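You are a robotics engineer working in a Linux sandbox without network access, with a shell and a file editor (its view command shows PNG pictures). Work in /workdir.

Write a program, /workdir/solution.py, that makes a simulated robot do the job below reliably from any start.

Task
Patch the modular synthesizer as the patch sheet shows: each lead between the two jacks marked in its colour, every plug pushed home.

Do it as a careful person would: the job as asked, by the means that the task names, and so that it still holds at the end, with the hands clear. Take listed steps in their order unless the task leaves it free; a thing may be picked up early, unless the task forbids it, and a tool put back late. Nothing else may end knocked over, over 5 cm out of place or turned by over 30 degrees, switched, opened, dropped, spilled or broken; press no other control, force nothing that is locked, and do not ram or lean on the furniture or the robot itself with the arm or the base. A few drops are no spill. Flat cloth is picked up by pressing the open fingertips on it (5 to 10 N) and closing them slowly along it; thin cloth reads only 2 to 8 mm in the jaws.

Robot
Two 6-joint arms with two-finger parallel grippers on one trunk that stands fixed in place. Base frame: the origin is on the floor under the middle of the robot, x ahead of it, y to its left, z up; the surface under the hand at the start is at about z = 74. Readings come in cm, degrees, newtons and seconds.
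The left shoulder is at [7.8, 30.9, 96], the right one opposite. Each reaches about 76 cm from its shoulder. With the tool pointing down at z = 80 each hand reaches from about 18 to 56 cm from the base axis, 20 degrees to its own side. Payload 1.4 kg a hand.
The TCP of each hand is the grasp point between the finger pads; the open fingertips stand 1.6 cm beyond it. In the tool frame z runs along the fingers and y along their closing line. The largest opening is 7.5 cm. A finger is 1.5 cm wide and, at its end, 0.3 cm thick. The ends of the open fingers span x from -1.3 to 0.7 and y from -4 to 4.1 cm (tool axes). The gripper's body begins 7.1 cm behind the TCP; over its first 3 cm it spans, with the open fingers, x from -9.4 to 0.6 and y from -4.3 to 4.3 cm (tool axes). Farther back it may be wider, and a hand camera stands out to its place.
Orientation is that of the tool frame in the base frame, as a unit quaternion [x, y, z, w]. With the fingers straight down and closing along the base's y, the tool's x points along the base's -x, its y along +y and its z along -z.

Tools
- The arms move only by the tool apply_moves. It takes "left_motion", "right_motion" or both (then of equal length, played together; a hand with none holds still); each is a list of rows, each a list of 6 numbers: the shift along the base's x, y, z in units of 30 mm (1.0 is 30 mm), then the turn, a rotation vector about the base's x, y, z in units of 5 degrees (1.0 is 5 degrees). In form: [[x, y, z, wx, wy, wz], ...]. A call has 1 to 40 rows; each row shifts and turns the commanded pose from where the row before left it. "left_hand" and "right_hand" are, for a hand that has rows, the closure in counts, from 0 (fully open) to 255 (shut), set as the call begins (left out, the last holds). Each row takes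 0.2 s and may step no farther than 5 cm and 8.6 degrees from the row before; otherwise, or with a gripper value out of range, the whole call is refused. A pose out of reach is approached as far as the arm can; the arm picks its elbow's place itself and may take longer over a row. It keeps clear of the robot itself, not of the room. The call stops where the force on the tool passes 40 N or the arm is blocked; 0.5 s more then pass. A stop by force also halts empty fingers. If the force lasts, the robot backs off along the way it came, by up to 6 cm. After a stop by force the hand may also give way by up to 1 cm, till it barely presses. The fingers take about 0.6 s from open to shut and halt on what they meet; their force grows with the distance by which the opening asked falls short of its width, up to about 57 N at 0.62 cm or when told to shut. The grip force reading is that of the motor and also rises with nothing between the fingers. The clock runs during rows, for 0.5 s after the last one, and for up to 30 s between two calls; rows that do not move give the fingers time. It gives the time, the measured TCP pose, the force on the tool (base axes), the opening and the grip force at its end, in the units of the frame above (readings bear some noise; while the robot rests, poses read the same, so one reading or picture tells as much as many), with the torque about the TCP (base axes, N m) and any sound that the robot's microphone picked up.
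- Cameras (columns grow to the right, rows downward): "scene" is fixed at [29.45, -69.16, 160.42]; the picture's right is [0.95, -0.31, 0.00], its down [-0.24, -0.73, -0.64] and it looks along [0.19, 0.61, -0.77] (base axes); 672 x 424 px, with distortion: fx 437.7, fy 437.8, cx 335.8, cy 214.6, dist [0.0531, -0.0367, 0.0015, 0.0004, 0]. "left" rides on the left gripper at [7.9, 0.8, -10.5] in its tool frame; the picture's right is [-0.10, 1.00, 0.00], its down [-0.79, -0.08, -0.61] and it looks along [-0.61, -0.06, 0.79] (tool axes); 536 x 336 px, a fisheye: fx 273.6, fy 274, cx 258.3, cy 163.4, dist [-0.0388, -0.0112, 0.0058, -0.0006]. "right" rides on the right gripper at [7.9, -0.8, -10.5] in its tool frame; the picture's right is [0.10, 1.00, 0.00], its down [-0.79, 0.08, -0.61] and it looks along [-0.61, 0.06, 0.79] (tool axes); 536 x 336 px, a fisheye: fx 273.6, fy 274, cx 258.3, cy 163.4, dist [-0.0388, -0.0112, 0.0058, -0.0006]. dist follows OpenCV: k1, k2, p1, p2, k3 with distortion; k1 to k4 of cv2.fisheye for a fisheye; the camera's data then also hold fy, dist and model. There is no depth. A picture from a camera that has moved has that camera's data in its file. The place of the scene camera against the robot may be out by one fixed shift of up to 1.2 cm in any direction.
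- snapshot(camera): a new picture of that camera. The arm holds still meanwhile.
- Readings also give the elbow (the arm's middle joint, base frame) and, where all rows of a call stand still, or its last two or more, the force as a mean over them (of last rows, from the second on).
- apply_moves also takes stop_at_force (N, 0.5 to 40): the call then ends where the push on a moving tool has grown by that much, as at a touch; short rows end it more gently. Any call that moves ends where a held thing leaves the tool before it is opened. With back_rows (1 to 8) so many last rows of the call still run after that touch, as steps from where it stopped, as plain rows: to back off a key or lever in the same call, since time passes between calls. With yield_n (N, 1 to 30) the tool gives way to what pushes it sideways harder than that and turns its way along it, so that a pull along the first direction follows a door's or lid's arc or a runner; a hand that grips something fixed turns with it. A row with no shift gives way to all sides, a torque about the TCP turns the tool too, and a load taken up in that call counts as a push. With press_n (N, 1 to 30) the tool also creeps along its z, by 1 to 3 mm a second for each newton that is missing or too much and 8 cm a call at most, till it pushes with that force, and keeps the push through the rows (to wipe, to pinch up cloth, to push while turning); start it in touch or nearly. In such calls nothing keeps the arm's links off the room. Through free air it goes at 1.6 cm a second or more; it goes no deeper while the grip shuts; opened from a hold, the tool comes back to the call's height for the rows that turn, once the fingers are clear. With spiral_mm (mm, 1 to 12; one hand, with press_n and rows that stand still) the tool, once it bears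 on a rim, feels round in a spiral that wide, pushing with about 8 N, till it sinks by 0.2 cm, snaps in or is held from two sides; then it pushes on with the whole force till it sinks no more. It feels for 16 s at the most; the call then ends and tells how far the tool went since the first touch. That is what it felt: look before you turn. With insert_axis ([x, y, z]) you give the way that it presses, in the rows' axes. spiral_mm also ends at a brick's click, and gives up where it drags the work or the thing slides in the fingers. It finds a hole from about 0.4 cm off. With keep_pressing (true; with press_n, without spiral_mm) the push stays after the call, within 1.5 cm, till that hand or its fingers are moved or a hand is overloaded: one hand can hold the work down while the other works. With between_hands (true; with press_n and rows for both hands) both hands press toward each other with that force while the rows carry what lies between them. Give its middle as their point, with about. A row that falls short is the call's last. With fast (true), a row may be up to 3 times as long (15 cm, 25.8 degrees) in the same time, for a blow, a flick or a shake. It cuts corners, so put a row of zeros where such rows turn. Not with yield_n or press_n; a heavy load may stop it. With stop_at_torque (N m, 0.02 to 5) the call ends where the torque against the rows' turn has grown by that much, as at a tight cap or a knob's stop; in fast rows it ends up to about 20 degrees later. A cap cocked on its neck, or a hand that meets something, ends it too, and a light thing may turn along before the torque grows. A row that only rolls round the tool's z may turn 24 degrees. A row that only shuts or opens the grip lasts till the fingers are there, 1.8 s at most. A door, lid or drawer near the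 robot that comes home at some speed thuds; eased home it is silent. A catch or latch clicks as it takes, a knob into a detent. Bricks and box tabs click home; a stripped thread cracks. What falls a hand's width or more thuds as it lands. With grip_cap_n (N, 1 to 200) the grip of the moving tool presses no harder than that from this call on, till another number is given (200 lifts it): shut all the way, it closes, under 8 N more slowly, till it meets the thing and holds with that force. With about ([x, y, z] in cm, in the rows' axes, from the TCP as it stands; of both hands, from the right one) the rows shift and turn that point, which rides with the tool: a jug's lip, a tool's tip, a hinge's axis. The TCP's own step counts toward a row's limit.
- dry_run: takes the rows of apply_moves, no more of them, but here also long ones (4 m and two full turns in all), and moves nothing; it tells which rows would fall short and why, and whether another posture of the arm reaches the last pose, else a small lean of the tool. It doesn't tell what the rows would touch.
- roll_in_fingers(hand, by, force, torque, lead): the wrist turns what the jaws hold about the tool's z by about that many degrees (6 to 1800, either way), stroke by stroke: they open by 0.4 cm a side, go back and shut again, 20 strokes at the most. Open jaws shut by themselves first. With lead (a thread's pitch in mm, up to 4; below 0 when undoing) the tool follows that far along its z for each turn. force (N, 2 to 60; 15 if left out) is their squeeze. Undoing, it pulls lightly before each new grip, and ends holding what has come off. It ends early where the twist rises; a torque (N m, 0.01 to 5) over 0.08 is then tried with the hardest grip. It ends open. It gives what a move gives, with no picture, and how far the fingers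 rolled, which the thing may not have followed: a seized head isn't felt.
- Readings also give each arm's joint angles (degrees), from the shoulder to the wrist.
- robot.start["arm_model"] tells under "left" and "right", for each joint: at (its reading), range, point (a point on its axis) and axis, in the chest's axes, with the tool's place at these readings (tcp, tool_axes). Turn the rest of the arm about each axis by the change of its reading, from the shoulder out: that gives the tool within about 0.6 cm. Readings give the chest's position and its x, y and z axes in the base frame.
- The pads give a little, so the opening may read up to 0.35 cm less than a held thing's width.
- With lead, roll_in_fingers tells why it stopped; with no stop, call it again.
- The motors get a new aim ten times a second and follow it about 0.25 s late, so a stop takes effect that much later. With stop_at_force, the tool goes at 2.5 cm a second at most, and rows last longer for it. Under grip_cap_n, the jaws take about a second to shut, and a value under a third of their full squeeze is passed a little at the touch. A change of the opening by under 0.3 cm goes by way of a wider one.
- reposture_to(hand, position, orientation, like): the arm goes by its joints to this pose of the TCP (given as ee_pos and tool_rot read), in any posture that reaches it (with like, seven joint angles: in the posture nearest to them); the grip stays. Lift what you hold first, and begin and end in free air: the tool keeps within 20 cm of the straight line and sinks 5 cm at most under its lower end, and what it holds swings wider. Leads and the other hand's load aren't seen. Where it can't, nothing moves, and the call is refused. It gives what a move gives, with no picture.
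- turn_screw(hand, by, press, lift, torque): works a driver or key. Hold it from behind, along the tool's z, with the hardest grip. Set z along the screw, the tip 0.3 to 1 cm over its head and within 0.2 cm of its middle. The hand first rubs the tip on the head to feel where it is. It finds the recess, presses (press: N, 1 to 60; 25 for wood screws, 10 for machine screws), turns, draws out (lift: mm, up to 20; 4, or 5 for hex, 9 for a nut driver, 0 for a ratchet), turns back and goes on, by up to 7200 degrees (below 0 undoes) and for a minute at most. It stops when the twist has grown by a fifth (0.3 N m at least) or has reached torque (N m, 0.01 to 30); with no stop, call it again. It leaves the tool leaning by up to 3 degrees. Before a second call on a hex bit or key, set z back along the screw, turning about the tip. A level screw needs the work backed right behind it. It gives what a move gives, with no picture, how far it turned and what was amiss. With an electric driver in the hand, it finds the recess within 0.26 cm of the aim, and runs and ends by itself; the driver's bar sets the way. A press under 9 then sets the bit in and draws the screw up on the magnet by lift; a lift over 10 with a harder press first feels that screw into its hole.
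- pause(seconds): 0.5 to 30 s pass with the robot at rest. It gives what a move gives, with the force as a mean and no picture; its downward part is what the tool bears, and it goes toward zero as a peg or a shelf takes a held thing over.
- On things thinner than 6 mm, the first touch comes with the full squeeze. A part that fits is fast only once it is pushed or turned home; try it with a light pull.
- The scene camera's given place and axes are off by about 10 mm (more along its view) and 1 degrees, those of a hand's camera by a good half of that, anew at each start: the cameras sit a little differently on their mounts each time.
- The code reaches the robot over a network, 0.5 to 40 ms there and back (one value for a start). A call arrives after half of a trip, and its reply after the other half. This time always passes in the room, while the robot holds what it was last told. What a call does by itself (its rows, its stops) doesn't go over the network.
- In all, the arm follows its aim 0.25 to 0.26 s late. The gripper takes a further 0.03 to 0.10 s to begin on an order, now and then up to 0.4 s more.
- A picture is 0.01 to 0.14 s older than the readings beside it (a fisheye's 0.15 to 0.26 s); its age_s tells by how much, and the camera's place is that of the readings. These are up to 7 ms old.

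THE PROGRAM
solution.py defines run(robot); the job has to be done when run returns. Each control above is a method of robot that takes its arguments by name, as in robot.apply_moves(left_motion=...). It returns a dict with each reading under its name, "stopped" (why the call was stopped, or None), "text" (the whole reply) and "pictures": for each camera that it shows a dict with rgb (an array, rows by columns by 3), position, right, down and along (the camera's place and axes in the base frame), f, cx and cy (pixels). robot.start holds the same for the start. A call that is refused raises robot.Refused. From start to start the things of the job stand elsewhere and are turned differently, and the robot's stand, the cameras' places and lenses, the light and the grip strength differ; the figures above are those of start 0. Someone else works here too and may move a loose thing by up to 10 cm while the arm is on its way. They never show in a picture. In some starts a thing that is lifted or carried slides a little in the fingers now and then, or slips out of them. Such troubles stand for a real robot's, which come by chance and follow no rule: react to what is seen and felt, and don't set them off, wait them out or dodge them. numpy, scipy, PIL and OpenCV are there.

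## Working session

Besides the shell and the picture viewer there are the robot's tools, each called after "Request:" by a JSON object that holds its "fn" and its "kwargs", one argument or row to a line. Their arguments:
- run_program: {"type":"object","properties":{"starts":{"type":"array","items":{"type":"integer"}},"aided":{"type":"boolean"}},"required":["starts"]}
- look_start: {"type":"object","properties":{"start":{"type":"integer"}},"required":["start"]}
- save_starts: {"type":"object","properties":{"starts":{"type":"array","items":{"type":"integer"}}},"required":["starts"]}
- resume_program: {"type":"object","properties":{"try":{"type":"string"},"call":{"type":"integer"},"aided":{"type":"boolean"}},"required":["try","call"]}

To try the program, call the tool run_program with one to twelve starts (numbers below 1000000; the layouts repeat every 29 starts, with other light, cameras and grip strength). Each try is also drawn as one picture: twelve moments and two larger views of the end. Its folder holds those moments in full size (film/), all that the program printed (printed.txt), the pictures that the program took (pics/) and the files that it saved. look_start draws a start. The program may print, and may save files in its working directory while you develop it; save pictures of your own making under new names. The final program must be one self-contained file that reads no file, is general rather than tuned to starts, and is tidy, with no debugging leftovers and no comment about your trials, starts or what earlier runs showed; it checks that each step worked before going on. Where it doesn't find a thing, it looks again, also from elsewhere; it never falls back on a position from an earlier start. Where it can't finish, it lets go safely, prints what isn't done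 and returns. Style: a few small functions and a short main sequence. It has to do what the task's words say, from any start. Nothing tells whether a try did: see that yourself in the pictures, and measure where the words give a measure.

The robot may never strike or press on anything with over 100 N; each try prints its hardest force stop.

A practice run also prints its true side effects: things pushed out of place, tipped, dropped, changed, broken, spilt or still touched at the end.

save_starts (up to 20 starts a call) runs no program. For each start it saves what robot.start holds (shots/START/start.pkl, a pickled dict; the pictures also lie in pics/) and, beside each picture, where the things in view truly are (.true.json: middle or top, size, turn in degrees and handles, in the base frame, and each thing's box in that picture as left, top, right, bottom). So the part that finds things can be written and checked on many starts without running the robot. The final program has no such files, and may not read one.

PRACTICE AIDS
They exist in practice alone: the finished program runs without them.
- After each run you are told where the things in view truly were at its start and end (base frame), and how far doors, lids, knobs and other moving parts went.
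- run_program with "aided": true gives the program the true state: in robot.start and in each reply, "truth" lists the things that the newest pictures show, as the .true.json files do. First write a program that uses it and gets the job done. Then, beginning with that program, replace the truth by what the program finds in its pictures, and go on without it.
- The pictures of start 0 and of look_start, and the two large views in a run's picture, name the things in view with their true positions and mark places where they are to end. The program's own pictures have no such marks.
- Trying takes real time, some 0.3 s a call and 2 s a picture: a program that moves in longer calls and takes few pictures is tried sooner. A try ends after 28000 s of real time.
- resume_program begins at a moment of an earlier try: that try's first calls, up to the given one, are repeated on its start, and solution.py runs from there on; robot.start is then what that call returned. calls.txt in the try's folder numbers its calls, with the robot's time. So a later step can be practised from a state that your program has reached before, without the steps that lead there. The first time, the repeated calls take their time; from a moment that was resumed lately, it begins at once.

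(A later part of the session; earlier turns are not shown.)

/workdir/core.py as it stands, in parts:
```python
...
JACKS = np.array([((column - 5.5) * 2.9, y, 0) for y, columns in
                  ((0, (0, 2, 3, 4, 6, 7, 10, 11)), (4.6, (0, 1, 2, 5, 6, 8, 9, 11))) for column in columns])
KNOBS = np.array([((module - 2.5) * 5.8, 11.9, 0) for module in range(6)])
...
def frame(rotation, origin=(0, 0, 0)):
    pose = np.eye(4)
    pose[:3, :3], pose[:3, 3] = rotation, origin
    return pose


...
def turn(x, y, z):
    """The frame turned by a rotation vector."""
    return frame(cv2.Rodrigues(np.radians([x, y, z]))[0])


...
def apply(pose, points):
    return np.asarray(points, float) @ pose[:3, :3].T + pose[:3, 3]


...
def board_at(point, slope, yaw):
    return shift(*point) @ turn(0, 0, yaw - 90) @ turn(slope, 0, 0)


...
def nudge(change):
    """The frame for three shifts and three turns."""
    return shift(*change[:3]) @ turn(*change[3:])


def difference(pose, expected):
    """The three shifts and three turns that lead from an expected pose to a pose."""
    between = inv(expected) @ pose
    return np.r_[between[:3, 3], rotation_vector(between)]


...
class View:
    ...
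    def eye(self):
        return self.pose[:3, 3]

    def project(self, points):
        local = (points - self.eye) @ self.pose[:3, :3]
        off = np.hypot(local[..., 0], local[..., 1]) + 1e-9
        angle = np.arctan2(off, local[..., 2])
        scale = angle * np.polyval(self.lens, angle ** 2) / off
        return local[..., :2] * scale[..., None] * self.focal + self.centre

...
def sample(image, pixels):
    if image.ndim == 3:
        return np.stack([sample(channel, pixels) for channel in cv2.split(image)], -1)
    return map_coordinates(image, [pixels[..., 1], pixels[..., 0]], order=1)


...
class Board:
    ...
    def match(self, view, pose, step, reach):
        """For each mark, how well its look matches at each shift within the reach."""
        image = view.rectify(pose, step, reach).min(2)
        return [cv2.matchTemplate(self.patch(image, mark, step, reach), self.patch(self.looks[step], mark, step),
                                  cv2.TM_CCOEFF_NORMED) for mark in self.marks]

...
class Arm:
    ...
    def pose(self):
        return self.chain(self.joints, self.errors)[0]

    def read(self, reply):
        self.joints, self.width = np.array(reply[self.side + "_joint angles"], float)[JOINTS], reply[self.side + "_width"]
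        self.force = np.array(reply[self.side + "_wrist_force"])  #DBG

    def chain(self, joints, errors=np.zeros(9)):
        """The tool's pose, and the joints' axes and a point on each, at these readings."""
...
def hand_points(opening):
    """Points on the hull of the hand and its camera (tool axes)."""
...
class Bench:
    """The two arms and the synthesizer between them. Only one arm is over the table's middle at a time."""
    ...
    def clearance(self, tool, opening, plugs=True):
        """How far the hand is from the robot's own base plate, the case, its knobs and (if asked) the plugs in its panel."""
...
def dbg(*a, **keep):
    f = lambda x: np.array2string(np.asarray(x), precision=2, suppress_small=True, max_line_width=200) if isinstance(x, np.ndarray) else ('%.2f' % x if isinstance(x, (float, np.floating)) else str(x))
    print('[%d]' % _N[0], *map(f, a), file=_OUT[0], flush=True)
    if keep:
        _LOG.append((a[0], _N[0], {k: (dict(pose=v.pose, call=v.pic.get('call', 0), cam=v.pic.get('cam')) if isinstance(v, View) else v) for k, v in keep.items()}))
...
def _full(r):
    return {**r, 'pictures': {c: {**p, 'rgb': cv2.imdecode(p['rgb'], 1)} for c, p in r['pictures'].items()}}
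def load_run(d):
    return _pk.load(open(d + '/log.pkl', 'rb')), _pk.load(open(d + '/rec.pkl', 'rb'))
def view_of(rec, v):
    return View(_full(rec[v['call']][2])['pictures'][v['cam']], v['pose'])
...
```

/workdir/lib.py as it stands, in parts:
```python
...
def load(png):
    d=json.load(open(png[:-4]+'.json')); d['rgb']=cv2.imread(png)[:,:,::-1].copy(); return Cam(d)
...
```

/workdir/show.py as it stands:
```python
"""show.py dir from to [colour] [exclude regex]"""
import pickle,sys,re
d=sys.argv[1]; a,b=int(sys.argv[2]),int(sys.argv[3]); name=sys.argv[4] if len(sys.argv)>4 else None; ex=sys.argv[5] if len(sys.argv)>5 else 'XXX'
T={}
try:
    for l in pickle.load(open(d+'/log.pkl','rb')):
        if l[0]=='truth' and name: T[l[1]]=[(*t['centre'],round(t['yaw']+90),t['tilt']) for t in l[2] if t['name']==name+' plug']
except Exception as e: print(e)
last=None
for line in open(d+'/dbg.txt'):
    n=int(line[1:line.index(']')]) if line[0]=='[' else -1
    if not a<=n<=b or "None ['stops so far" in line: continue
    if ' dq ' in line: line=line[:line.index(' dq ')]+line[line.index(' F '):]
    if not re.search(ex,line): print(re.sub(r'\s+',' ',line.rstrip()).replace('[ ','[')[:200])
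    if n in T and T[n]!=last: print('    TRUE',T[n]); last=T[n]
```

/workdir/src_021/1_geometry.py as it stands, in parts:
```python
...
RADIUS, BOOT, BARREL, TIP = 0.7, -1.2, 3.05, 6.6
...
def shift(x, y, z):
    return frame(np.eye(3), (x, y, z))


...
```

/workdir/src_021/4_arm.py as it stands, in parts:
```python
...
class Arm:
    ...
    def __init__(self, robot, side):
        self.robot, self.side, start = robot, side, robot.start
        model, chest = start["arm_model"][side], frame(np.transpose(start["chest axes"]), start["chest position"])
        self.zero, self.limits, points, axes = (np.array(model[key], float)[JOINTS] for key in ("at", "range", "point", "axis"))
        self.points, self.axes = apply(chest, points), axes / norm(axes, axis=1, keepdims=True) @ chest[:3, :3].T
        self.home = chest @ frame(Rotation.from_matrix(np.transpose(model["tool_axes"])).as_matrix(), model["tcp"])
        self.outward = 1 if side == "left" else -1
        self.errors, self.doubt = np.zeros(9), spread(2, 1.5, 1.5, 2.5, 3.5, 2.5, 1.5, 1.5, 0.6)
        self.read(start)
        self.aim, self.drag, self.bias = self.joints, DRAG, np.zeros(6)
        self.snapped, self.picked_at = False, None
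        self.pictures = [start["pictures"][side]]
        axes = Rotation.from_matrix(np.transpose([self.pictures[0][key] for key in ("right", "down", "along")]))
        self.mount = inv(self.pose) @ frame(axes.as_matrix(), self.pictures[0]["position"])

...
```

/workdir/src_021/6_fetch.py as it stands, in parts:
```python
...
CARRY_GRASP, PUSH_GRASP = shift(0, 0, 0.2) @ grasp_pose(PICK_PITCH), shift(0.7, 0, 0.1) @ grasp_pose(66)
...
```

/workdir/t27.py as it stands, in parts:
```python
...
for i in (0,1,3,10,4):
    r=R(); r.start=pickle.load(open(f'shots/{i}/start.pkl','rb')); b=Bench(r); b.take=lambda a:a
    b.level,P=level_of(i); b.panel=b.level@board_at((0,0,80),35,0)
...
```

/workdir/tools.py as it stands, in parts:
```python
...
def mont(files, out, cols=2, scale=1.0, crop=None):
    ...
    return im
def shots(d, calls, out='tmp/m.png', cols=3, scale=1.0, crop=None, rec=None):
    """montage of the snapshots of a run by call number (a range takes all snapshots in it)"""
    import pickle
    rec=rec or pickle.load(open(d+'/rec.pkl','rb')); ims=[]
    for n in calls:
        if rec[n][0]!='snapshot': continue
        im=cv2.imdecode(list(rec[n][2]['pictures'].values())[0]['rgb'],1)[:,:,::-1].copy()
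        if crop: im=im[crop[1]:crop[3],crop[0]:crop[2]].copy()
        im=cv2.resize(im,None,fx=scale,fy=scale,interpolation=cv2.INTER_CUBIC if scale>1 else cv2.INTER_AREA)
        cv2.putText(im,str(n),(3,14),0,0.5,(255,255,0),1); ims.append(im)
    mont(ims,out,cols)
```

```bash
cd /workdir && cat > t30.py <<'E'
from core import *
import sys
from tools import mont
d=sys.argv[1]; K=int(sys.argv[2])
log,rec=load_run(d)
print({t['name'] for l in log if l[0]=='truth' for t in l[2]})
panel=[l[2]['panel'] for l in log if l[0]=='panel'][0]
ims=[]
for l in log:
    if l[0] in('lookout','final','plug') and l[2].get('v'):
        v=view_of(rec,l[2]['v'])
        x,y=np.meshgrid(np.arange(-2.5,2.5,.04),np.arange(2.5,-2.5,-.04))
        P=apply(panel,np.stack([x+KNOBS[K,0],y+11.9,0*x+1.6],-1))
        px=v.project(P).astype(np.float32)
        if not(20<px[60,60,0]<516 and 10<px[60,60,1]<326): continue
        im=cv2.remap(v.rgb,px,None,cv2.INTER_CUBIC)[:,:,::-1]; im=np.clip(255*(np.clip(im,0,255)/255)**.6,0,255).astype(np.uint8).copy()
        cv2.putText(im,str(l[1]),(2,12),0,.45,(0,255,255),1); ims.append(im)
mont(ims,'tmp/m.png',10)
E
python3 t30.py runs/021_start32 0
```

```text
{'purple plug', 'red patch lead', 'green patch lead', 'green plug', 'yellow patch lead', 'blue patch lead', 'yellow plug', 'orange plug', 'blue plug', 'red plug', 'orange patch lead', 'purple patch lead'}
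```

View /workdir/tmp/m.png

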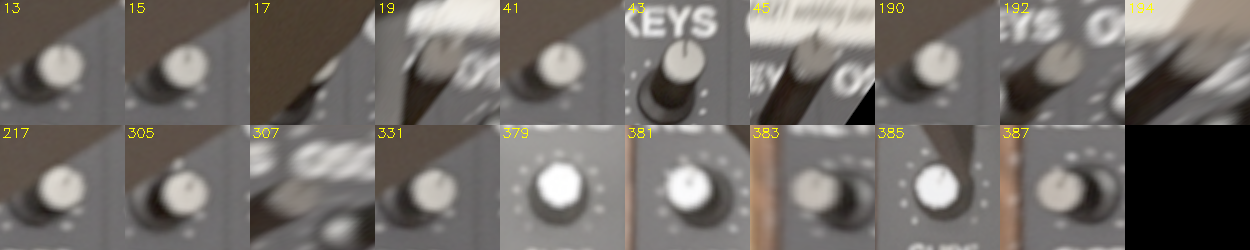

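```bash
cd /workdir && python3 show.py runs/021_start32 160 189 blue "errors|marks|trim"; python3 -c "
from tools import *
shots('runs/021_start32',range(160,189),cols=3,scale=.8)"
```

```text
[160] move left 24 [33.21 0.58 85.41] err [-0.29 -0.21 -0.14] [0.46 0.39 -0.32] F [-0.1 -0.5 2.5] w 3.20
    TRUE [(38.0, 17.7, 83.4, -5, 36), (41.3, -2.8, 75.6, -33, 90)]
[161] plug 0.95 [39.99 -2.5 75.17] [-0.01 -1.39 -0. ] -32.64
[162] move left 5 [37.85 -1.9 80.58] err [-0.2 -0.07 -0.07] [0.19 0.36 0.03] F [-0.8 -0.3 3.2] w 3.20
[163] plug 0.87 [39.64 -2.08 75.6 ] [-0.01 -1.29 -0. ] -32.41
[164] move left 9 [39.76 -2.46 77.02] err [0.28 -0.39 0.55] [-1.02 -0.66 -0.29] F [-1.1 -0.2 4.7] w 3.20
    TRUE [(38.0, 17.7, 83.4, -5, 36), (41.3, -2.8, 75.6, -32, 90)]
[165] move left 3 [39.92 -2.52 77. ] err [0.44 -0.46 0.83] [-1.32 -1.11 -0.01] F [-0.1 -0.5 6.1] w 1.94
    TRUE [(38.0, 17.7, 83.4, -5, 36), (41.3, -2.7, 75.6, -32, 90)]
[167] move left 37 [30.52 36.8 92.65] err [0.03 -0.25 -0.18] [-0.35 0. 0.07] F [-2.1 0.2 1.1] w 1.31
    TRUE [(38.0, 17.7, 83.4, -5, 36), (30.9, 37.2, 90.9, -34, 35)]
[168] held 0.92 True 1.31 [1.28 -0.02 1.03] [49.51 0.19] tip [-6.2 -0.2 -0.07]
[168] try 0
[169] move left 5 [33.7 37.33 88.29] err [0.16 0.02 -0.12] [-0.08 -0.25 0.09] F [-4.7 -1. -0.8] w 1.31
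    TRUE [(38.0, 17.7, 83.4, -5, 36), (34.0, 37.6, 86.4, -35, 36)]
[170] held 0.96 True 1.31 [1.28 -0.01 1.03] [49.47 0.07] tip [-0.85 -0.14 -0.08]
    TRUE [(38.0, 17.7, 83.4, -5, 36), (34.1, 37.7, 86.4, -35, 36)]
    TRUE [(38.0, 17.7, 83.4, -5, 36), (34.2, 37.8, 86.5, -35, 36)]
[176] move left 5 [34.84 37.47 86.64] err [-0.43 -0.06 0.48] [-0.16 0.36 0.11] F [-9.1 -0.3 2.6] w 1.31
    TRUE [(38.0, 17.7, 83.4, -5, 36), (35.1, 37.8, 84.9, -35, 35)]
[177] held 0.96 True 1.31 [1.31 -0.03 1.02] [49.33 0.64] tip [1.07 0.09 0. ]
[180] move left 8 [33.61 37.3 87.07] err [-0.18 -0.06 -0.3 ] [-0.07 0.51 -0.34] F [6.5 1.5 0.4] w 2.39
    TRUE [(38.0, 17.7, 83.4, -5, 35), (35.0, 37.8, 84.9, -33, 36)]
[181] regrip [0.13 -0.11 -0.43 0.26 0.74 -0.33] variant 1
[183] push 12 False [0.95 -0.11 -0.4 0.34 0.33 -0.42] [-7.6 -2.6 8.4] 1.32
    TRUE [(38.0, 17.7, 83.4, -5, 35), (35.4, 37.8, 84.3, -34, 36)]
[184] push 16 False [1.71 -0.1 -0.3 0.36 0.51 -0.59] [-10.1 -1.3 8.8] 1.32
    TRUE [(38.0, 17.7, 83.4, -5, 35), (35.8, 37.9, 83.7, -34, 36)]
[185] !! apply_moves None ['heard: snap']
    TRUE [(38.0, 17.7, 83.4, -5, 35), (36.1, 37.9, 83.3, -34, 36)]
[185] push 20 True [2.24 -0.1 -0.38 0.23 0.5 -0.64] [-13.6 -1.1 16.4] 1.32
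[188] move left 9 [30.77 37.02 98.6 ] err [0.07 -0.01 -0.15] [0.1 -0.46 -0.02] F [0.2 -1.5 -2.4] w 2.43
    TRUE [(38.0, 17.7, 83.4, -5, 35), (36.1, 37.9, 83.4, -34, 36)]
[188] HOME blue 9
[189] move left 8 [27.45 55.73 98.91] err [-0.13 -0.07 -0.09] [-0.01 -0.06 0.4 ] F [-4.1 -7.4 -4.7] w 7.48
```

View /workdir/tmp/m.png

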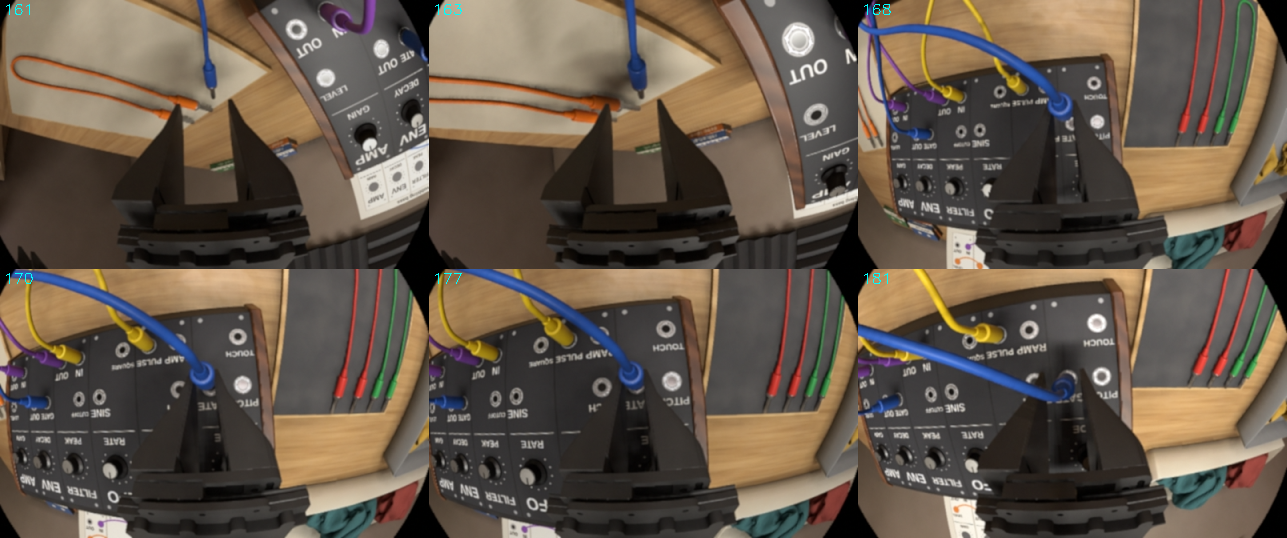

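```bash
cd /workdir && sed -i "s/if l\[0\] in('lookout','final','plug') and l\[2\].get('v'):/if l[0] in('lookout','final','plug','held','regrip') and l[2].get('v') and int(sys.argv[3])<=l[1]<=int(sys.argv[4]):/" t30.py && python3 t30.py runs/021_start32 0 40 195; grep -h " held " runs/021_*/dbg.txt | awk '{print}' | python3 -c "
import sys,re,numpy as np
A=[]
for l in sys.stdin:
    v=[float(x) for x in re.findall(r'-?\d+\.?\d*',l[l.index('held'):])]
    if v[-3]<-3: A.append(v)
A=np.array(A); print(len(A)); np.set_printoptions(precision=2,suppress=True,linewidth=200)
for k,n in ((0,'share'),(1,'w'),(2,'along'),(4,'z'),(5,'pitch')): print(n,np.sort(A[:,k]))
"
```

```text
{'green patch lead', 'blue patch lead', 'blue plug', 'orange patch lead', 'orange plug', 'yellow plug', 'red patch lead', 'green plug', 'purple patch lead', 'purple plug', 'red plug', 'yellow patch lead'}
49
share [0.6  0.68 0.72 0.75 0.76 0.76 0.77 0.78 0.79 0.79 0.81 0.81 0.83 0.83 0.83 0.85 0.85 0.85 0.85 0.86 0.87 0.87 0.87 0.9  0.9  0.91 0.91 0.92 0.92 0.92 0.92 0.92 0.92 0.93 0.94 0.95 0.95 0.95 0.95
 0.95 0.96 0.96 0.96 0.96 0.96 0.96 0.96 0.96 0.96]
w [1.24 1.24 1.25 1.25 1.25 1.25 1.25 1.26 1.26 1.26 1.26 1.26 1.26 1.26 1.26 1.26 1.26 1.27 1.27 1.27 1.27 1.27 1.27 1.28 1.28 1.28 1.28 1.28 1.29 1.29 1.29 1.29 1.3  1.3  1.3  1.3  1.3  1.3  1.3
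 1.3  1.31 1.31 1.31 1.31 1.31 1.32 1.32 1.32 1.32]
along [-0.64 -0.08  0.2   0.21  0.28  0.31  0.33  0.33  0.35  0.41  0.45  0.45  0.47  0.49  0.5   0.51  0.52  0.54  0.57  0.61  0.63  0.63  0.64  0.68  0.7   0.75  0.75  0.78  0.79  0.84  0.89  0.94  1.01
  1.05  1.06  1.06  1.07  1.08  1.13  1.13  1.14  1.16  1.2   1.21  1.25  1.28  1.33  1.46  1.56]
z [0.87 0.88 0.88 0.9  0.92 0.92 0.92 0.93 0.93 0.93 0.94 0.94 0.94 0.94 0.94 0.95 0.95 0.95 0.95 0.95 0.95 0.96 0.96 0.96 0.96 0.97 0.97 0.97 0.97 0.98 0.99 0.99 1.02 1.03 1.03 1.04 1.08 1.11 1.13
 1.15 1.15 1.16 1.18 1.25 1.28 1.28 1.3  1.34 1.35]
pitch [45.97 46.17 46.57 46.66 47.54 47.76 47.85 48.03 48.21 48.21 48.35 48.39 48.59 48.74 48.79 48.79 48.87 48.89 48.92 49.03 49.06 49.09 49.1  49.15 49.17 49.18 49.25 49.27 49.28 49.29 49.3  49.31 49.41
 49.43 49.49 49.51 49.6  49.65 49.66 49.67 49.7  49.88 49.88 49.92 50.09 50.21 50.3  51.26 51.98]
```

View /workdir/tmp/m.png

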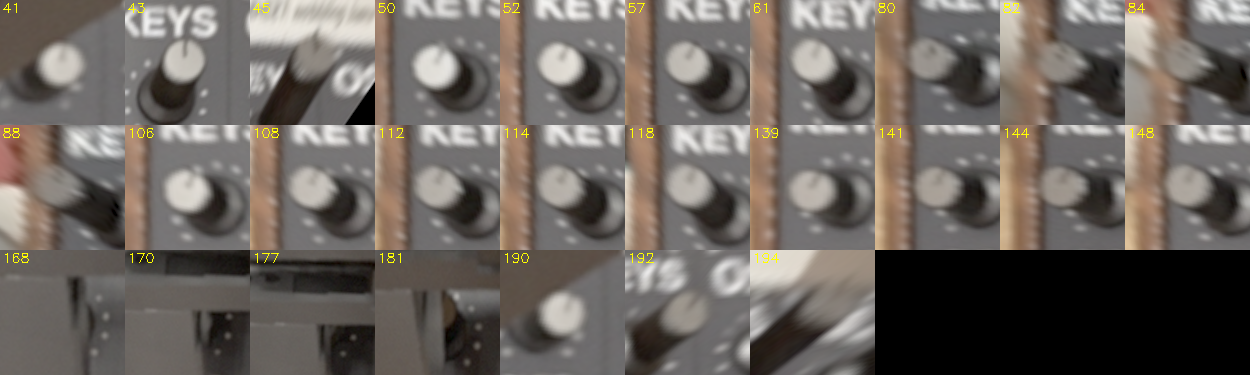

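```bash
cd /workdir && cat > t31.py <<'E'
"""clearance of the hand along the commanded paths of a run"""
from core import *
import sys,re
def paths(d):
    log,rec=load_run(d); start=_full(rec[0][2]) if False else None
    import core
    class R: start=core._full(rec[0][2])
    b=Bench(R); b.panel=[l[2]['panel'] for l in log if l[0]=='panel'][0]; b.level=b.panel@inv(board_at((0,0,80),35,0))
    errs={}
    for line in open(d+'/dbg.txt'):
        m=re.match(r'\[(\d+)\]\s+errors (\w+) \[(.*?)\]',line)
        if m: errs[int(m[1])]=(m[2],np.array(m[3].split(),float))
    A={'left':b.left,'right':b.right}
    for n,(k,kw,r) in enumerate(rec):
        if k=='apply_moves':
            side='left' if 'left_motion' in kw else 'right'; a=A[side]
            p=a.chain(a.joints)[0]; E=a.pose@inv(p); P=[a.pose]
            for row in np.array(kw[side+'_motion']):
                p=frame(turn(*row[3:]*5)[:3,:3]@p[:3,:3],p[:3,3]+row[:3]*3); P.append(p)
            e0=inv(a.chain(a.joints)[0])@a.pose; a.read(r); e1=inv(P[-1])@a.pose
            N=len(P)-1
            yield n,b,a,[P[0]]+[q@nudge(difference(e0,np.eye(4))*(1-i/N)+difference(e1,np.eye(4))*i/N) for i,q in enumerate(P[1:],1)]
        elif k=='reposture_to': A[kw['hand']].read(r)
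        if n in errs: A[errs[n][0]].errors=errs[n][1]
if __name__=='__main__':
  for d in sys.argv[1:]:
    print(d)
    for n,b,a,P in paths(d):
        kn=[]
        for t in P:
            p=apply(inv(b.panel)@t,hand_points(a.width))
            kn.append([np.max([np.hypot(p[:,0]-k[0],p[:,1]-k[1])-0.9,p[:,2]-1.6],axis=0).min() for k in KNOBS])
        kn=np.array(kn); c=np.array([b.clearance(t,a.width,False) for t in P])
        if kn.min()<0.6 or c.min()<0.3: print(n,a.side,len(P),'knob %.1f #%d at row %d'%(kn.min(),kn.min(0).argmin(),kn.min(1).argmin()),'all %.1f at %d'%(c.min(),c.argmin()))
E
python3 t31.py runs/021_start32 ; python3 show.py runs/021_start32 41 52 yellow "errors|marks|trim"; python3 -c "
from tools import *
shots('runs/021_start32',range(41,51),cols=2,scale=1)"
```

```text
runs/021_start32
27 left 7 knob 0.3 #1 at row 4 all 0.3 at 4
29 left 4 knob 0.5 #2 at row 0 all 0.5 at 0
30 left 5 knob 0.6 #2 at row 0 all 0.6 at 0
31 left 11 knob 0.6 #2 at row 0 all 0.6 at 0
56 left 8 knob 0.3 #3 at row 5 all 0.3 at 5
58 left 4 knob 0.5 #2 at row 0 all 0.5 at 0
91 right 5 knob 0.7 #5 at row 2 all -0.2 at 2
269 left 5 knob 1.2 #5 at row 2 all 0.3 at 2
365 left 6 knob 0.4 #3 at row 3 all -0.1 at 3
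367 left 4 knob 0.4 #3 at row 3 all -0.1 at 0
368 left 5 knob 0.4 #3 at row 0 all -0.0 at 4
369 left 13 knob 0.4 #3 at row 0 all -0.0 at 0
374 left 5 knob 0.6 #3 at row 2 all -0.3 at 2
375 left 5 knob 1.0 #3 at row 0 all 0.2 at 0
    TRUE [(41.9, 54.6, 75.6, 30, 90), (32.9, 31.8, 80.7, 0, 36)]
[41] spot yellow 1.00 [40.81 54. 75.6 ] 30.00
[41] spot yellow 0.81 [21.46 36.15 75.6 ] 120.00
[41] spot yellow 0.81 [27.91 25.65 75.6 ] -60.00
[41] lookout yellow left 3
[41] plan [8.08 28.08 75.59] 30.01 [(247, 'left', 4, 0, 0)]
[42] move left 12 [33.82 49.77 85.44] err [-0.21 -0.23 -0.15] [-0.5 0.49 0.03] F [-0.5 0.7 3.3] w 3.20
[43] plug 0.97 [39.82 53.37 75.47] [0. 0.92 -0. ] 30.25
[44] move left 5 [37.79 52.02 80.67] err [-0.3 -0.34 -0.3 ] [-0.67 0.63 -0.14] F [-1. -0.1 3.9] w 3.20
    TRUE [(41.9, 54.6, 75.6, 30, 90)]
[45] plug 0.92 [39.2 52.97 75.87] [-0.02 2.61 0. ] 29.73
[46] move left 8 [39.14 53.08 76.78] err [0.06 0.19 0.12] [0.16 -0.45 0.45] F [0.8 -0.4 4.3] w 3.20
[47] move left 2 [39.39 52.99 76.72] err [0.32 0.1 0.36] [0.81 -0.79 -0.4 ] F [1. 0.4 4.9] w 1.93
[49] move left 33 [28.23 22.27 89.91] err [0.08 0.02 -0.29] [-0.02 -0.48 -0.05] F [-0.5 -2.1 2.4] w 1.30
    TRUE [(29.2, 22.6, 87.4, 43, 36)]
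    TRUE [(29.2, 22.6, 87.4, 43, 36), (32.9, 31.8, 80.7, 0, 36)]
[50] held 0.95 True 1.30 [0.5 -0.02 0.93] [49.66 -0.06] tip [-5.32 -0.12 0.06]
[50] try 0
[51] move left 4 [30.76 22.59 86.16] err [0.06 0.06 -0.17] [-0.08 -0.14 -0.16] F [-5.8 0. -0.2] w 1.30
    TRUE [(31.6, 22.9, 83.6, 43, 36), (32.9, 31.8, 80.7, 0, 36)]
[52] held 0.90 True 1.30 [0.44 -0.01 0.94] [49.81 -0.26] tip [-0.76 -0.02 -0.11]
```

View /workdir/tmp/m.png

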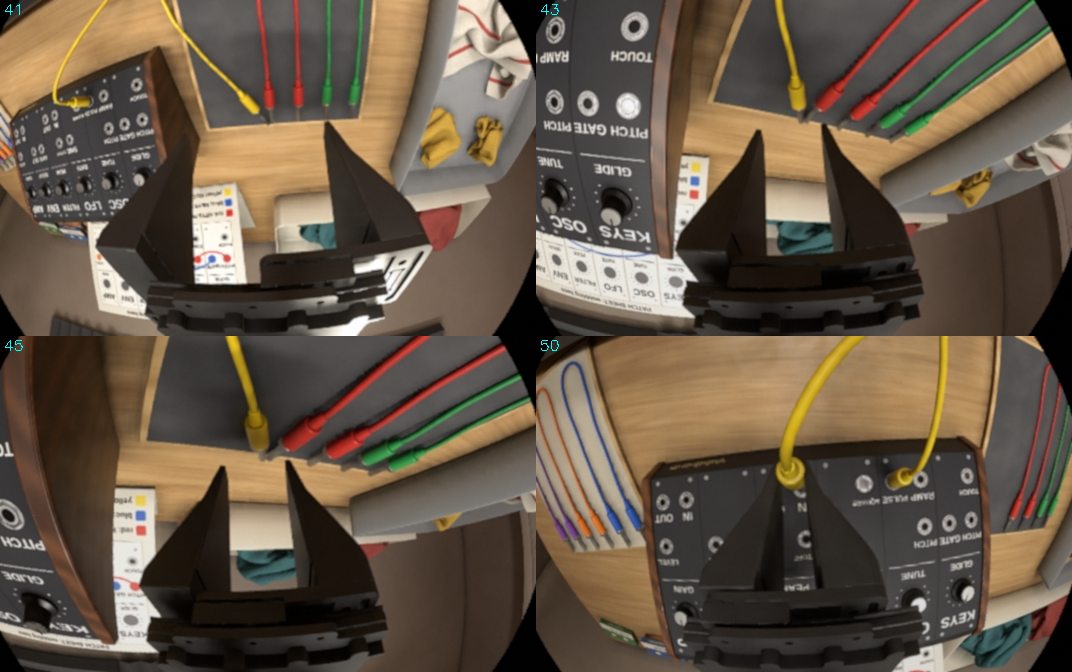

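```bash
cd /workdir && python3 t30.py runs/021_start32 0 0 62 >/dev/null; cp tmp/m.png tmp/a.png; python3 t30.py runs/021_start30 0 0 62 > /dev/null;  cp tmp/m.png tmp/b.png; python3 -c "
from tools import *
import cv2
mont([cv2.imread('tmp/a.png'),cv2.imread('tmp/b.png')],'tmp/m.png',1,1.3)"
```

```text
(no output)
```

View /workdir/tmp/m.png

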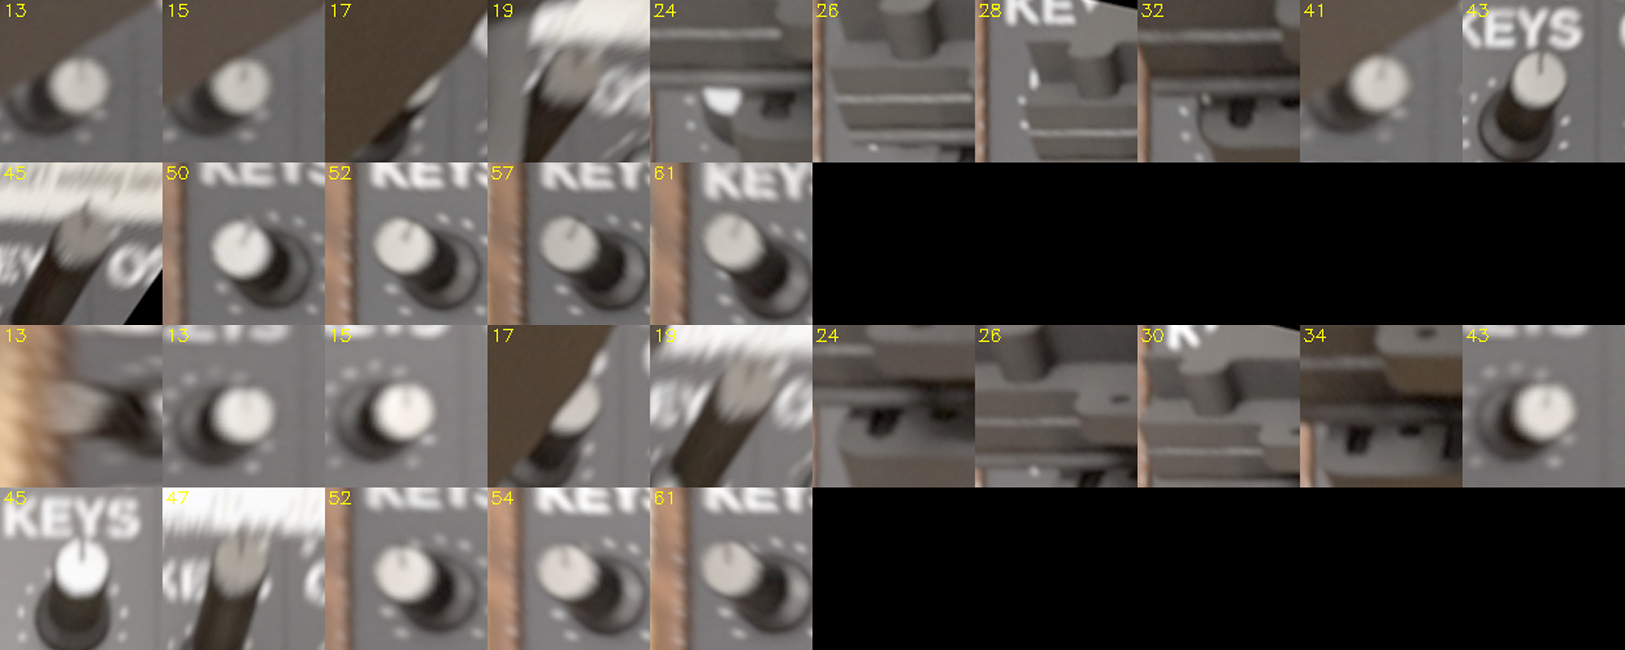

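```bash
cd /workdir && python3 - <<'E'
from t31 import *
np.set_printoptions(precision=1,suppress=True,linewidth=200)
for n,b,a,P in paths('runs/021_start32'):
    if 44<=n<=49:
        K=apply(b.panel,KNOBS[0]+(0,0,1.6)); print(n,'knob',K)
        for t in P[::2]:
            tip=apply(t@inv(shift(.6,0,0)@CARRY_GRASP),(TIP,0,0)); h=apply(t,hand_points(a.width))
            print('  tcp',t[:3,3],'tip',tip,'%.1f'%norm(tip-K),'hand %.1f'%norm(h-K,axis=1).min(),'knob in tool',apply(inv(t),K))
    if n>49: break
E
sed -n 44,51p runs/021_start32/calls.txt
```

```text
44 knob [41.3 39.6 88.1]
  tcp [33.8 49.8 85.4] tip [38.6 52.5 82.6] 14.4 hand 9.3 knob in tool [ -2.5 -12.6  -1.6]
  tcp [35.  50.1 84.1] tip [39.9 52.8 81.4] 14.9 hand 8.7 knob in tool [ -2.2 -12.4  -3.1]
  tcp [37.  51.4 81.8] tip [42.1 54.3 79.6] 17.0 hand 8.6 knob in tool [ -2.  -12.5  -6.3]
  tcp [37.8 52.  80.7] tip [43.  54.9 78.7] 18.1 hand 8.8 knob in tool [ -2.1 -12.5  -7.8]
46 knob [41.3 39.6 88.1]
  tcp [37.8 52.  80.7] tip [42.9 55.  78.7] 18.2 hand 8.8 knob in tool [ -2.1 -12.6  -7.8]
  tcp [38.  52.5 79.6] tip [43.2 55.5 78. ] 19.0 hand 9.3 knob in tool [ -2.8 -12.9  -8.7]
  tcp [38.8 53.  78.4] tip [44.1 56.1 77.4] 19.9 hand 9.8 knob in tool [ -4.1 -12.9  -9.9]
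  tcp [38.9 53.  77.5] tip [44.2 56.1 76.6] 20.4 hand 9.8 knob in tool [ -4.7 -12.9 -10.6]
  tcp [39.  53.  76.7] tip [44.3 56.1 75.7] 20.9 hand 9.5 knob in tool [ -5.3 -12.8 -11.2]
  tcp [39.1 53.1 76.8] tip [44.5 56.2 75.8] 20.9 hand 9.5 knob in tool [ -5.2 -12.8 -11.2]
47 knob [41.3 39.6 88.1]
  tcp [39.1 53.1 76.8] tip [44.5 56.2 75.8] 20.9 hand 9.5 knob in tool [ -5.2 -12.8 -11.2]
  tcp [39.3 52.9 76.6] tip [44.7 55.9 75.7] 20.9 hand 9.1 knob in tool [ -5.6 -12.5 -11.3]
  tcp [39.4 53.  76.7] tip [44.8 56.  75.8] 20.8 hand 9.2 knob in tool [ -5.5 -12.6 -11.3]
48 knob [41.3 39.6 88.1]
  tcp [39.4 53.  76.7] tip [44.8 56.  75.8] 20.8 hand 9.2 knob in tool [ -5.5 -12.6 -11.3]
  tcp [39.4 53.  76.7] tip [44.8 56.  75.9] 20.8 hand 9.2 knob in tool [ -5.4 -12.6 -11.3]
  tcp [39.4 53.  76.8] tip [44.8 56.1 75.9] 20.8 hand 9.2 knob in tool [ -5.4 -12.6 -11.3]
49 knob [41.3 39.6 88.1]
  tcp [39.4 53.  76.8] tip [44.8 56.1 75.9] 20.8 hand 9.2 knob in tool [ -5.4 -12.6 -11.3]
  tcp [41.  54.2 80.6] tip [46.4 57.2 80.1] 20.1 hand 8.9 knob in tool [ -2.  -12.8 -10.2]
  tcp [40.9 54.  84. ] tip [46.3 57.  83.5] 18.8 hand 8.5 knob in tool [  0.6 -12.7  -8. ]
  tcp [40.6 54.6 85.4] tip [46.  57.6 84.8] 19.0 hand 9.1 knob in tool [  2.  -13.4  -7.1]
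  tcp [39.9 54.9 88.7] tip [45.2 57.9 87.8] 18.8 hand 10.5 knob in tool [  4.4 -14.1  -4.5]
  tcp [38.5 54.7 92.4] tip [43.9 57.7 91.1] 18.6 hand 12.4 knob in tool [  6.3 -14.6  -0.8]
  tcp [36.6 53.9 96.1] tip [41.8 56.9 94.6] 18.5 hand 15.1 knob in tool [  7.4 -14.9   3.8]
  tcp [37.2 51.4 94.3] tip [42.4 54.2 92.2] 15.2 hand 12.5 knob in tool [  5.5 -12.3   3.8]
  tcp [37.9 46.7 93.5] tip [43.1 49.  90.9] 10.0 hand 7.8 knob in tool [ 3.1 -7.6  4.9]
  tcp [37.9 42.1 92.9] tip [42.9 43.9 89.7] 4.9 hand 4.5 knob in tool [ 0.3 -3.3  5.5]
  tcp [37.2 37.8 92.5] tip [42.  39.1 88.8] 1.1 hand 4.6 knob in tool [-2.6  0.7  5.6]
  tcp [35.9 33.7 92.2] tip [40.5 34.7 88.1] 5.0 hand 7.2 knob in tool [-5.6  4.4  5.3]
  tcp [34.2 30.  92.2] tip [38.3 30.7 87.6] 9.4 hand 10.0 knob in tool [-8.6  7.8  4.8]
  tcp [32.  26.8 92.4] tip [35.7 27.2 87.4] 13.5 hand 11.1 knob in tool [-11.4  10.8   4.3]
  tcp [29.5 24.1 92.7] tip [32.8 24.4 87.4] 17.4 hand 13.3 knob in tool [-14.1  13.6   3.7]
  tcp [26.8 21.8 93.2] tip [29.6 22.2 87.7] 21.0 hand 15.9 knob in tool [-16.7  16.1   3.3]
  tcp [27.4 22.2 91.3] tip [30.2 22.5 85.7] 20.5 hand 14.5 knob in tool [-15.7  15.9   1.4]
  tcp [28.2 22.3 89.9] tip [31.  22.6 84.4] 20.2 hand 13.6 knob in tool [-14.8  15.9   0.1]
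44 79.8 s apply_moves
45 79.8 s snapshot
46 82.4 s apply_moves
47 83.8 s apply_moves
48 85.3 s apply_moves
49 92.8 s apply_moves
50 92.9 s snapshot
51 94.8 s apply_moves
```

```bash
cd /workdir; python3 - <<'E'
import pickle,cv2,numpy as np
from tools import mont
ims=[]
for i in (3,10):
    p=pickle.load(open(f'shots/{i}/start.pkl','rb'))['pictures']['scene']
    R=np.array([p['right'],p['down'],p['along']]); K=np.array([[p['f'],0,p['cx']],[0,p['fy'],p['cy']],[0,0,1]])
    pr=lambda P: cv2.projectPoints(np.array(P,float),cv2.Rodrigues(R)[0],-R@np.array(p['position']),K,np.array(p['dist'],float))[0][:,0]
    x,y=np.meshgrid(np.arange(45,-15,-.12),np.arange(60,-45,-.12),indexing='ij')
    px=pr(np.c_[x.ravel(),y.ravel(),np.full(x.size,85.65)]).reshape(*x.shape,2).astype(np.float32)
    im=cv2.remap(np.asarray(p['rgb'],np.uint8),px,None,cv2.INTER_CUBIC)[:,:,::-1].copy()
    im=(255*(im/255)**.7).astype(np.uint8)
    for X in (10,15,20):
        r=int((45-X)/.12); im[r,::6]=(0,255,255); cv2.putText(im,str(X),(2,r),0,.4,(0,255,255))
    for Y in range(-40,61,20):
        c=int((60-Y)/.12); im[::6,min(c,im.shape[1]-1)]=(0,255,255); cv2.putText(im,str(Y),(c,12),0,.4,(0,255,255))
    ims.append(im)
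mont(ims,'tmp/m.png',1)
E
```

```text
(no output)
```

View /workdir/tmp/m.png

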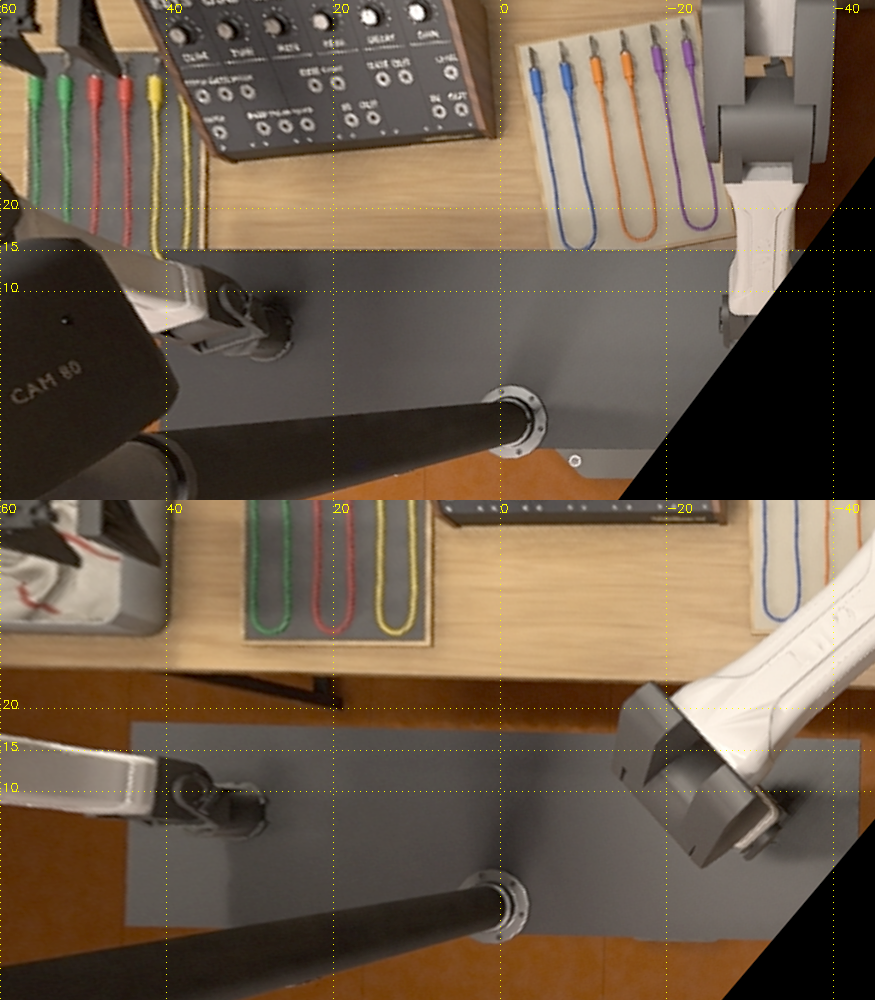

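```bash
cd /workdir && cat > t32.py <<'E'
from core import *
import pickle,json,glob
from scipy.optimize import least_squares
class Pin(View):
    def __init__(s,p):
        s.rgb=np.asarray(p['rgb'],np.float32); s.pose=frame(np.transpose([p['right'],p['down'],p['along']]),p['position']); s.p=p
        s.focal=np.array([p['f'],p['fy']]); s.centre=np.array([p['cx'],p['cy']])
    def project(s,P):
        l=(P-s.eye)@s.pose[:3,:3]; x=l[...,:2]/l[...,2:]; r=(x**2).sum(-1,keepdims=True); k=s.p['dist']
        return x*(1+k[0]*r+k[1]*r*r)*s.focal+s.centre
out={}
for i in range(29):
    p=pickle.load(open(f'shots/{i}/start.pkl','rb'))['pictures']['scene']; v=Pin(p)
    T=json.load(open(glob.glob(f'shots/{i}/pics/*scene.true.json')[0])); T=T if isinstance(T,list) else T['things']
    T=[t for t in T if 'plug' in t['name']]
    P=np.array([t['centre'] for t in T]); B=np.array([t['box'] for t in T],float); B=(B[:,:2]+B[:,2:])/2
    p0=v.pose
    def f(c): v.pose=p0@nudge(c); return np.r_[(v.project(P)-B).ravel()/1.5,c[:3]/.8,c[3:]/.7]
    r=least_squares(f,np.zeros(6),loss='soft_l1'); f(r.x)
    spots=np.zeros(v.rgb.shape[:2],np.float32)
    g=v.rgb.min(2); spots=cv2.GaussianBlur(g,(0,0),1.6)-cv2.GaussianBlur(g,(0,0),4); dark=cv2.erode(g,np.ones((9,9)))<80; spots=spots*dark
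    places=np.mgrid[25:55:.3,-12:32:.3,80:81].reshape(3,-1).T; best=[]
    for yaw in range(-8,9,1):
        off=apply(board_at((0,0,0),35,yaw),np.vstack([JACKS,KNOBS+(0,0,1.6)])); sc=np.minimum(sample(spots,v.project(places[:,None]+off)),25).sum(1); best.append((sc.max(),yaw,*places[sc.argmax()][:2]))
    b=max(best); out[i]=b[1:]
    print(i,'%.0f'%b[0],b[1],'%.1f %.1f'%b[2:],end=' | ' if i%4<3 else '\n')
pickle.dump(out,open('tmp/panels.pkl','wb')); print(); print(sorted(round(v[1]) for v in out.values()))
E
python3 t32.py
```

```text
Traceback (most recent call last):
  File "/workdir/t32.py", line 16, in <module>
    P=np.array([t['centre'] for t in T]); B=np.array([t['box'] for t in T],float); B=(B[:,:2]+B[:,2:])/2
                                                      ~^^^^^^^
KeyError: 'box'
```

```bash
cd /workdir && head -c 700 shots/3/pics/*scene.true.json
```

```text
{"time_s": 0.0, "things": [{"name": "red patch lead", "centre": [26.5, 59.0, 75.2], "corners": [[17.4, 57.3, 75.1], [37.4, 56.9, 75.6], [37.4, 61.1, 75.6], [17.3, 60.7, 75.1]], "top_z": 75.6, "box": [212, 109, 267, 147]}, {"name": "red plug", "centre": [41.1, 61.1, 75.6], "size": [1.4, 1.4, 7.8], "yaw": -90.0, "tilt": 90, "foot_top_z": [74.9, 76.4], "box": [259, 100, 275, 110]}, {"name": "red plug", "centre": [41.1, 56.9, 75.6], "size": [1.4, 1.4, 7.8], "yaw": -90.0, "tilt": 90, "foot_top_z": [74.9, 76.3], "box": [266, 106, 287, 118]}, {"name": "blue patch lead", "centre": [27.9, -4.2, 75.2], "corners": [[18.8, -7.2, 75.1], [39.0, -4.3, 75.6], [38.2, -0.2, 75.6], [18.5, -4.1, 75.1]], "top_z"
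```

```bash
cd /workdir && sed -i "s/T=\[t for t in T if 'plug' in t\['name'\]\]/T=[t for t in T if 'plug' in t['name'] and 'box' in t]/" t32.py && python3 t32.py
```

```text
0 427 -4 40.9 0.9 | 1 414 -1 40.6 21.0 | 2 493 -2 31.0 14.7 | 3 533 5 34.3 24.6
4 439 -1 41.5 10.8 | 5 433 5 43.9 14.1 | 6 436 -4 33.1 25.5 | 7 533 -2 48.4 20.4
8 499 -4 39.4 21.0 | 9 422 1 44.8 15.0 | 10 545 3 48.1 -5.7 | 11 398 5 41.8 4.2
12 550 4 47.2 20.1 | 13 505 0 36.4 25.8 | 14 549 1 40.9 5.4 | 15 420 -1 38.8 6.6
16 476 1 41.2 20.1 | 17 243 6 52.3 20.1 | 18 400 2 36.1 14.4 | 19 442 3 40.3 4.2
20 546 6 47.2 19.8 | 21 474 -3 40.9 14.1 | 22 548 4 36.4 25.5 | 23 453 -4 37.3 26.1
24 502 -1 37.3 15.9 | 25 423 7 49.6 9.0 | 26 427 -2 46.3 10.2 | 27 538 -4 45.1 25.5
28 550 0 39.1 25.5 | 
[31, 33, 34, 36, 36, 36, 37, 37, 39, 39, 39, 40, 41, 41, 41, 41, 41, 42, 42, 44, 45, 45, 46, 47, 47, 48, 48, 50, 52]
```

```bash
cd /workdir && cat > rod.py <<'E'
"""elastic rod with a hairpin rest shape, clamped in two jacks (x toward the robot is negative)"""
import numpy as np
from scipy.spatial.transform import Rotation as Ro
from scipy.optimize import minimize
N=30; L=45.6; h=L/N
s=np.arange(N+1)*h
seg=np.clip(((np.arange(N)+.5)*h-19.5)/6.6,0,1)*np.pi
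rest=np.zeros((N+1,3)); rest[:,2]=np.diff(np.r_[0,seg,np.pi])
def base(y,roll):
    t=np.array([-np.sin(np.radians(35)),0,np.cos(np.radians(35))]); b=np.array([0,-1.,0]); n=np.cross(t,b)
    R=np.c_[t,b,n]@Ro.from_rotvec([np.radians(roll),0,0]).as_matrix(); return R,np.array([0,y,80])+4.5*t
RR=Ro.from_rotvec(rest).as_matrix()
def shape(q,R0,p0):
    J=RR@Ro.from_rotvec(q).as_matrix(); R=[R0]; 
    for j in J: R.append(R[-1]@j)
    R=np.array(R[1:]); P=p0+np.r_[np.zeros((1,3)),np.cumsum(R[:N,:,0]*h,0)]
    return R,P
def energy(q,A,B,w,G,plate):
    q=q.reshape(-1,3); R,P=shape(q,*A); k=np.array([G,1,1])/h*np.r_[2,np.ones(N-1),2][:,None]
    E=.5*(k*q*q).sum()+w*h*P[:,2].sum(); F=np.zeros_like(P); F[:,2]=w*h
    d=P[-1]-B[1]; E+=.5*.3*d@d; F[-1]+=.3*d
    r=Ro.from_matrix(R[-1]@(B[0]@np.diag([-1,-1,1])).T).as_rotvec(); E+=.5*5*r@r; M=5*r
    # self contact
    u=np.linspace(0,N,4*N+1); W=np.maximum(0,1-np.abs(u[:,None]-np.arange(N+1))); Q=W@P
    D=Q[:,None]-Q; n=np.linalg.norm(D,axis=2)+1e-9; pen=np.maximum(.6-n,0)*(np.abs(u[:,None]-u)>2)
    E+=.25*.5*(pen**2).sum(); F+=W.T@(-.5*(pen/n)[...,None]*D).sum(1)
    Fc=np.cumsum(F[::-1],0)[::-1]; Mc=np.cumsum(np.cross(P,F)[::-1],0)[::-1]
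    T=Mc-np.cross(P,Fc)+M; Tl=np.einsum('nij,ni->nj',R,T)
    g=k*q+Tl+.5*np.cross(q,Tl)+np.cross(q,np.cross(q,Tl))/6
    return E,g.ravel()
def solve(q,y1,y2,r1,r2,w,G=.7):
    A,B=base(y1,r1),base(y2,r2)
    o=minimize(energy,q.ravel(),args=(A,B,w,G,None),jac=True,method='L-BFGS-B',options=dict(maxiter=3000,ftol=1e-13,gtol=1e-7,maxcor=40)); q=o.x.reshape(-1,3)
    return q,shape(q,*A)[1]
def path(q,a,b,w,n=6):
    for t in np.linspace(0,1,n+1)[1:]: q,P=solve(q,*(np.array(a)*(1-t)+np.array(b)*t),w)
    return q,P
def info(P):
    far=P[P[:,0]<-16]; return 'reach %.1f top %.1f lowest-far %.1f apex %s corners %s'%(-P[:,0].min(),P[:,2].max(),far[:,2].min() if len(far) else 0,P[N//2].round(1),P[[13,17],2].round(1))
def crossed(w,half=4.35,sign=1):
    q=np.zeros((N+1,3)); q,P=solve(q,2.1,-2.1,0,0,w)
    q,P=path(q,(2.1,-2.1,0,0),(2.1,-2.1,sign*180,sign*180),w,8)
    return path(q,(2.1,-2.1,sign*180,sign*180),(half,-half,sign*180,sign*180),w,2)
if __name__=='__main__':
    for w in (.0004,.0006,.0008,.001):
        q=np.zeros((N+1,3)); q,P=path(q,(2.1,-2.1,0,0),(4.35,-4.35,0,0),w,2); print(w,'open',info(P))
        q,P=crossed(w); print(w,'cross',info(P))
E
time python3 rod.py
```

```text
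0.0004 open reach 21.7 top 92.4 lowest-far 91.2 apex [-21.7   0.1  92.4] corners [92.  91.9]
0.0004 cross reach 20.9 top 92.4 lowest-far 90.8 apex [-20.9  -0.3  92.4] corners [91.5 92.2]
0.0006 open reach 22.8 top 87.4 lowest-far 85.8 apex [-22.8   0.1  85.8] corners [86.2 86.1]
0.0006 cross reach 22.0 top 87.6 lowest-far 86.0 apex [-22.   -0.4  86.1] corners [86.1 86.7]
0.0008 open reach 22.1 top 86.3 lowest-far 80.7 apex [-22.1   0.2  80.7] corners [81.7 81.6]
0.0008 cross reach 21.4 top 86.3 lowest-far 81.2 apex [-21.4  -0.4  81.2] corners [81.9 82.4]
0.001 open reach 20.7 top 85.8 lowest-far 77.3 apex [-20.7   0.3  77.3] corners [78.6 78.5]
0.001 cross reach 20.1 top 85.8 lowest-far 77.9 apex [-20.1  -0.4  77.9] corners [78.9 79.4]
real	0m7.191s
user	0m13.069s
sys	0m1.073s
```

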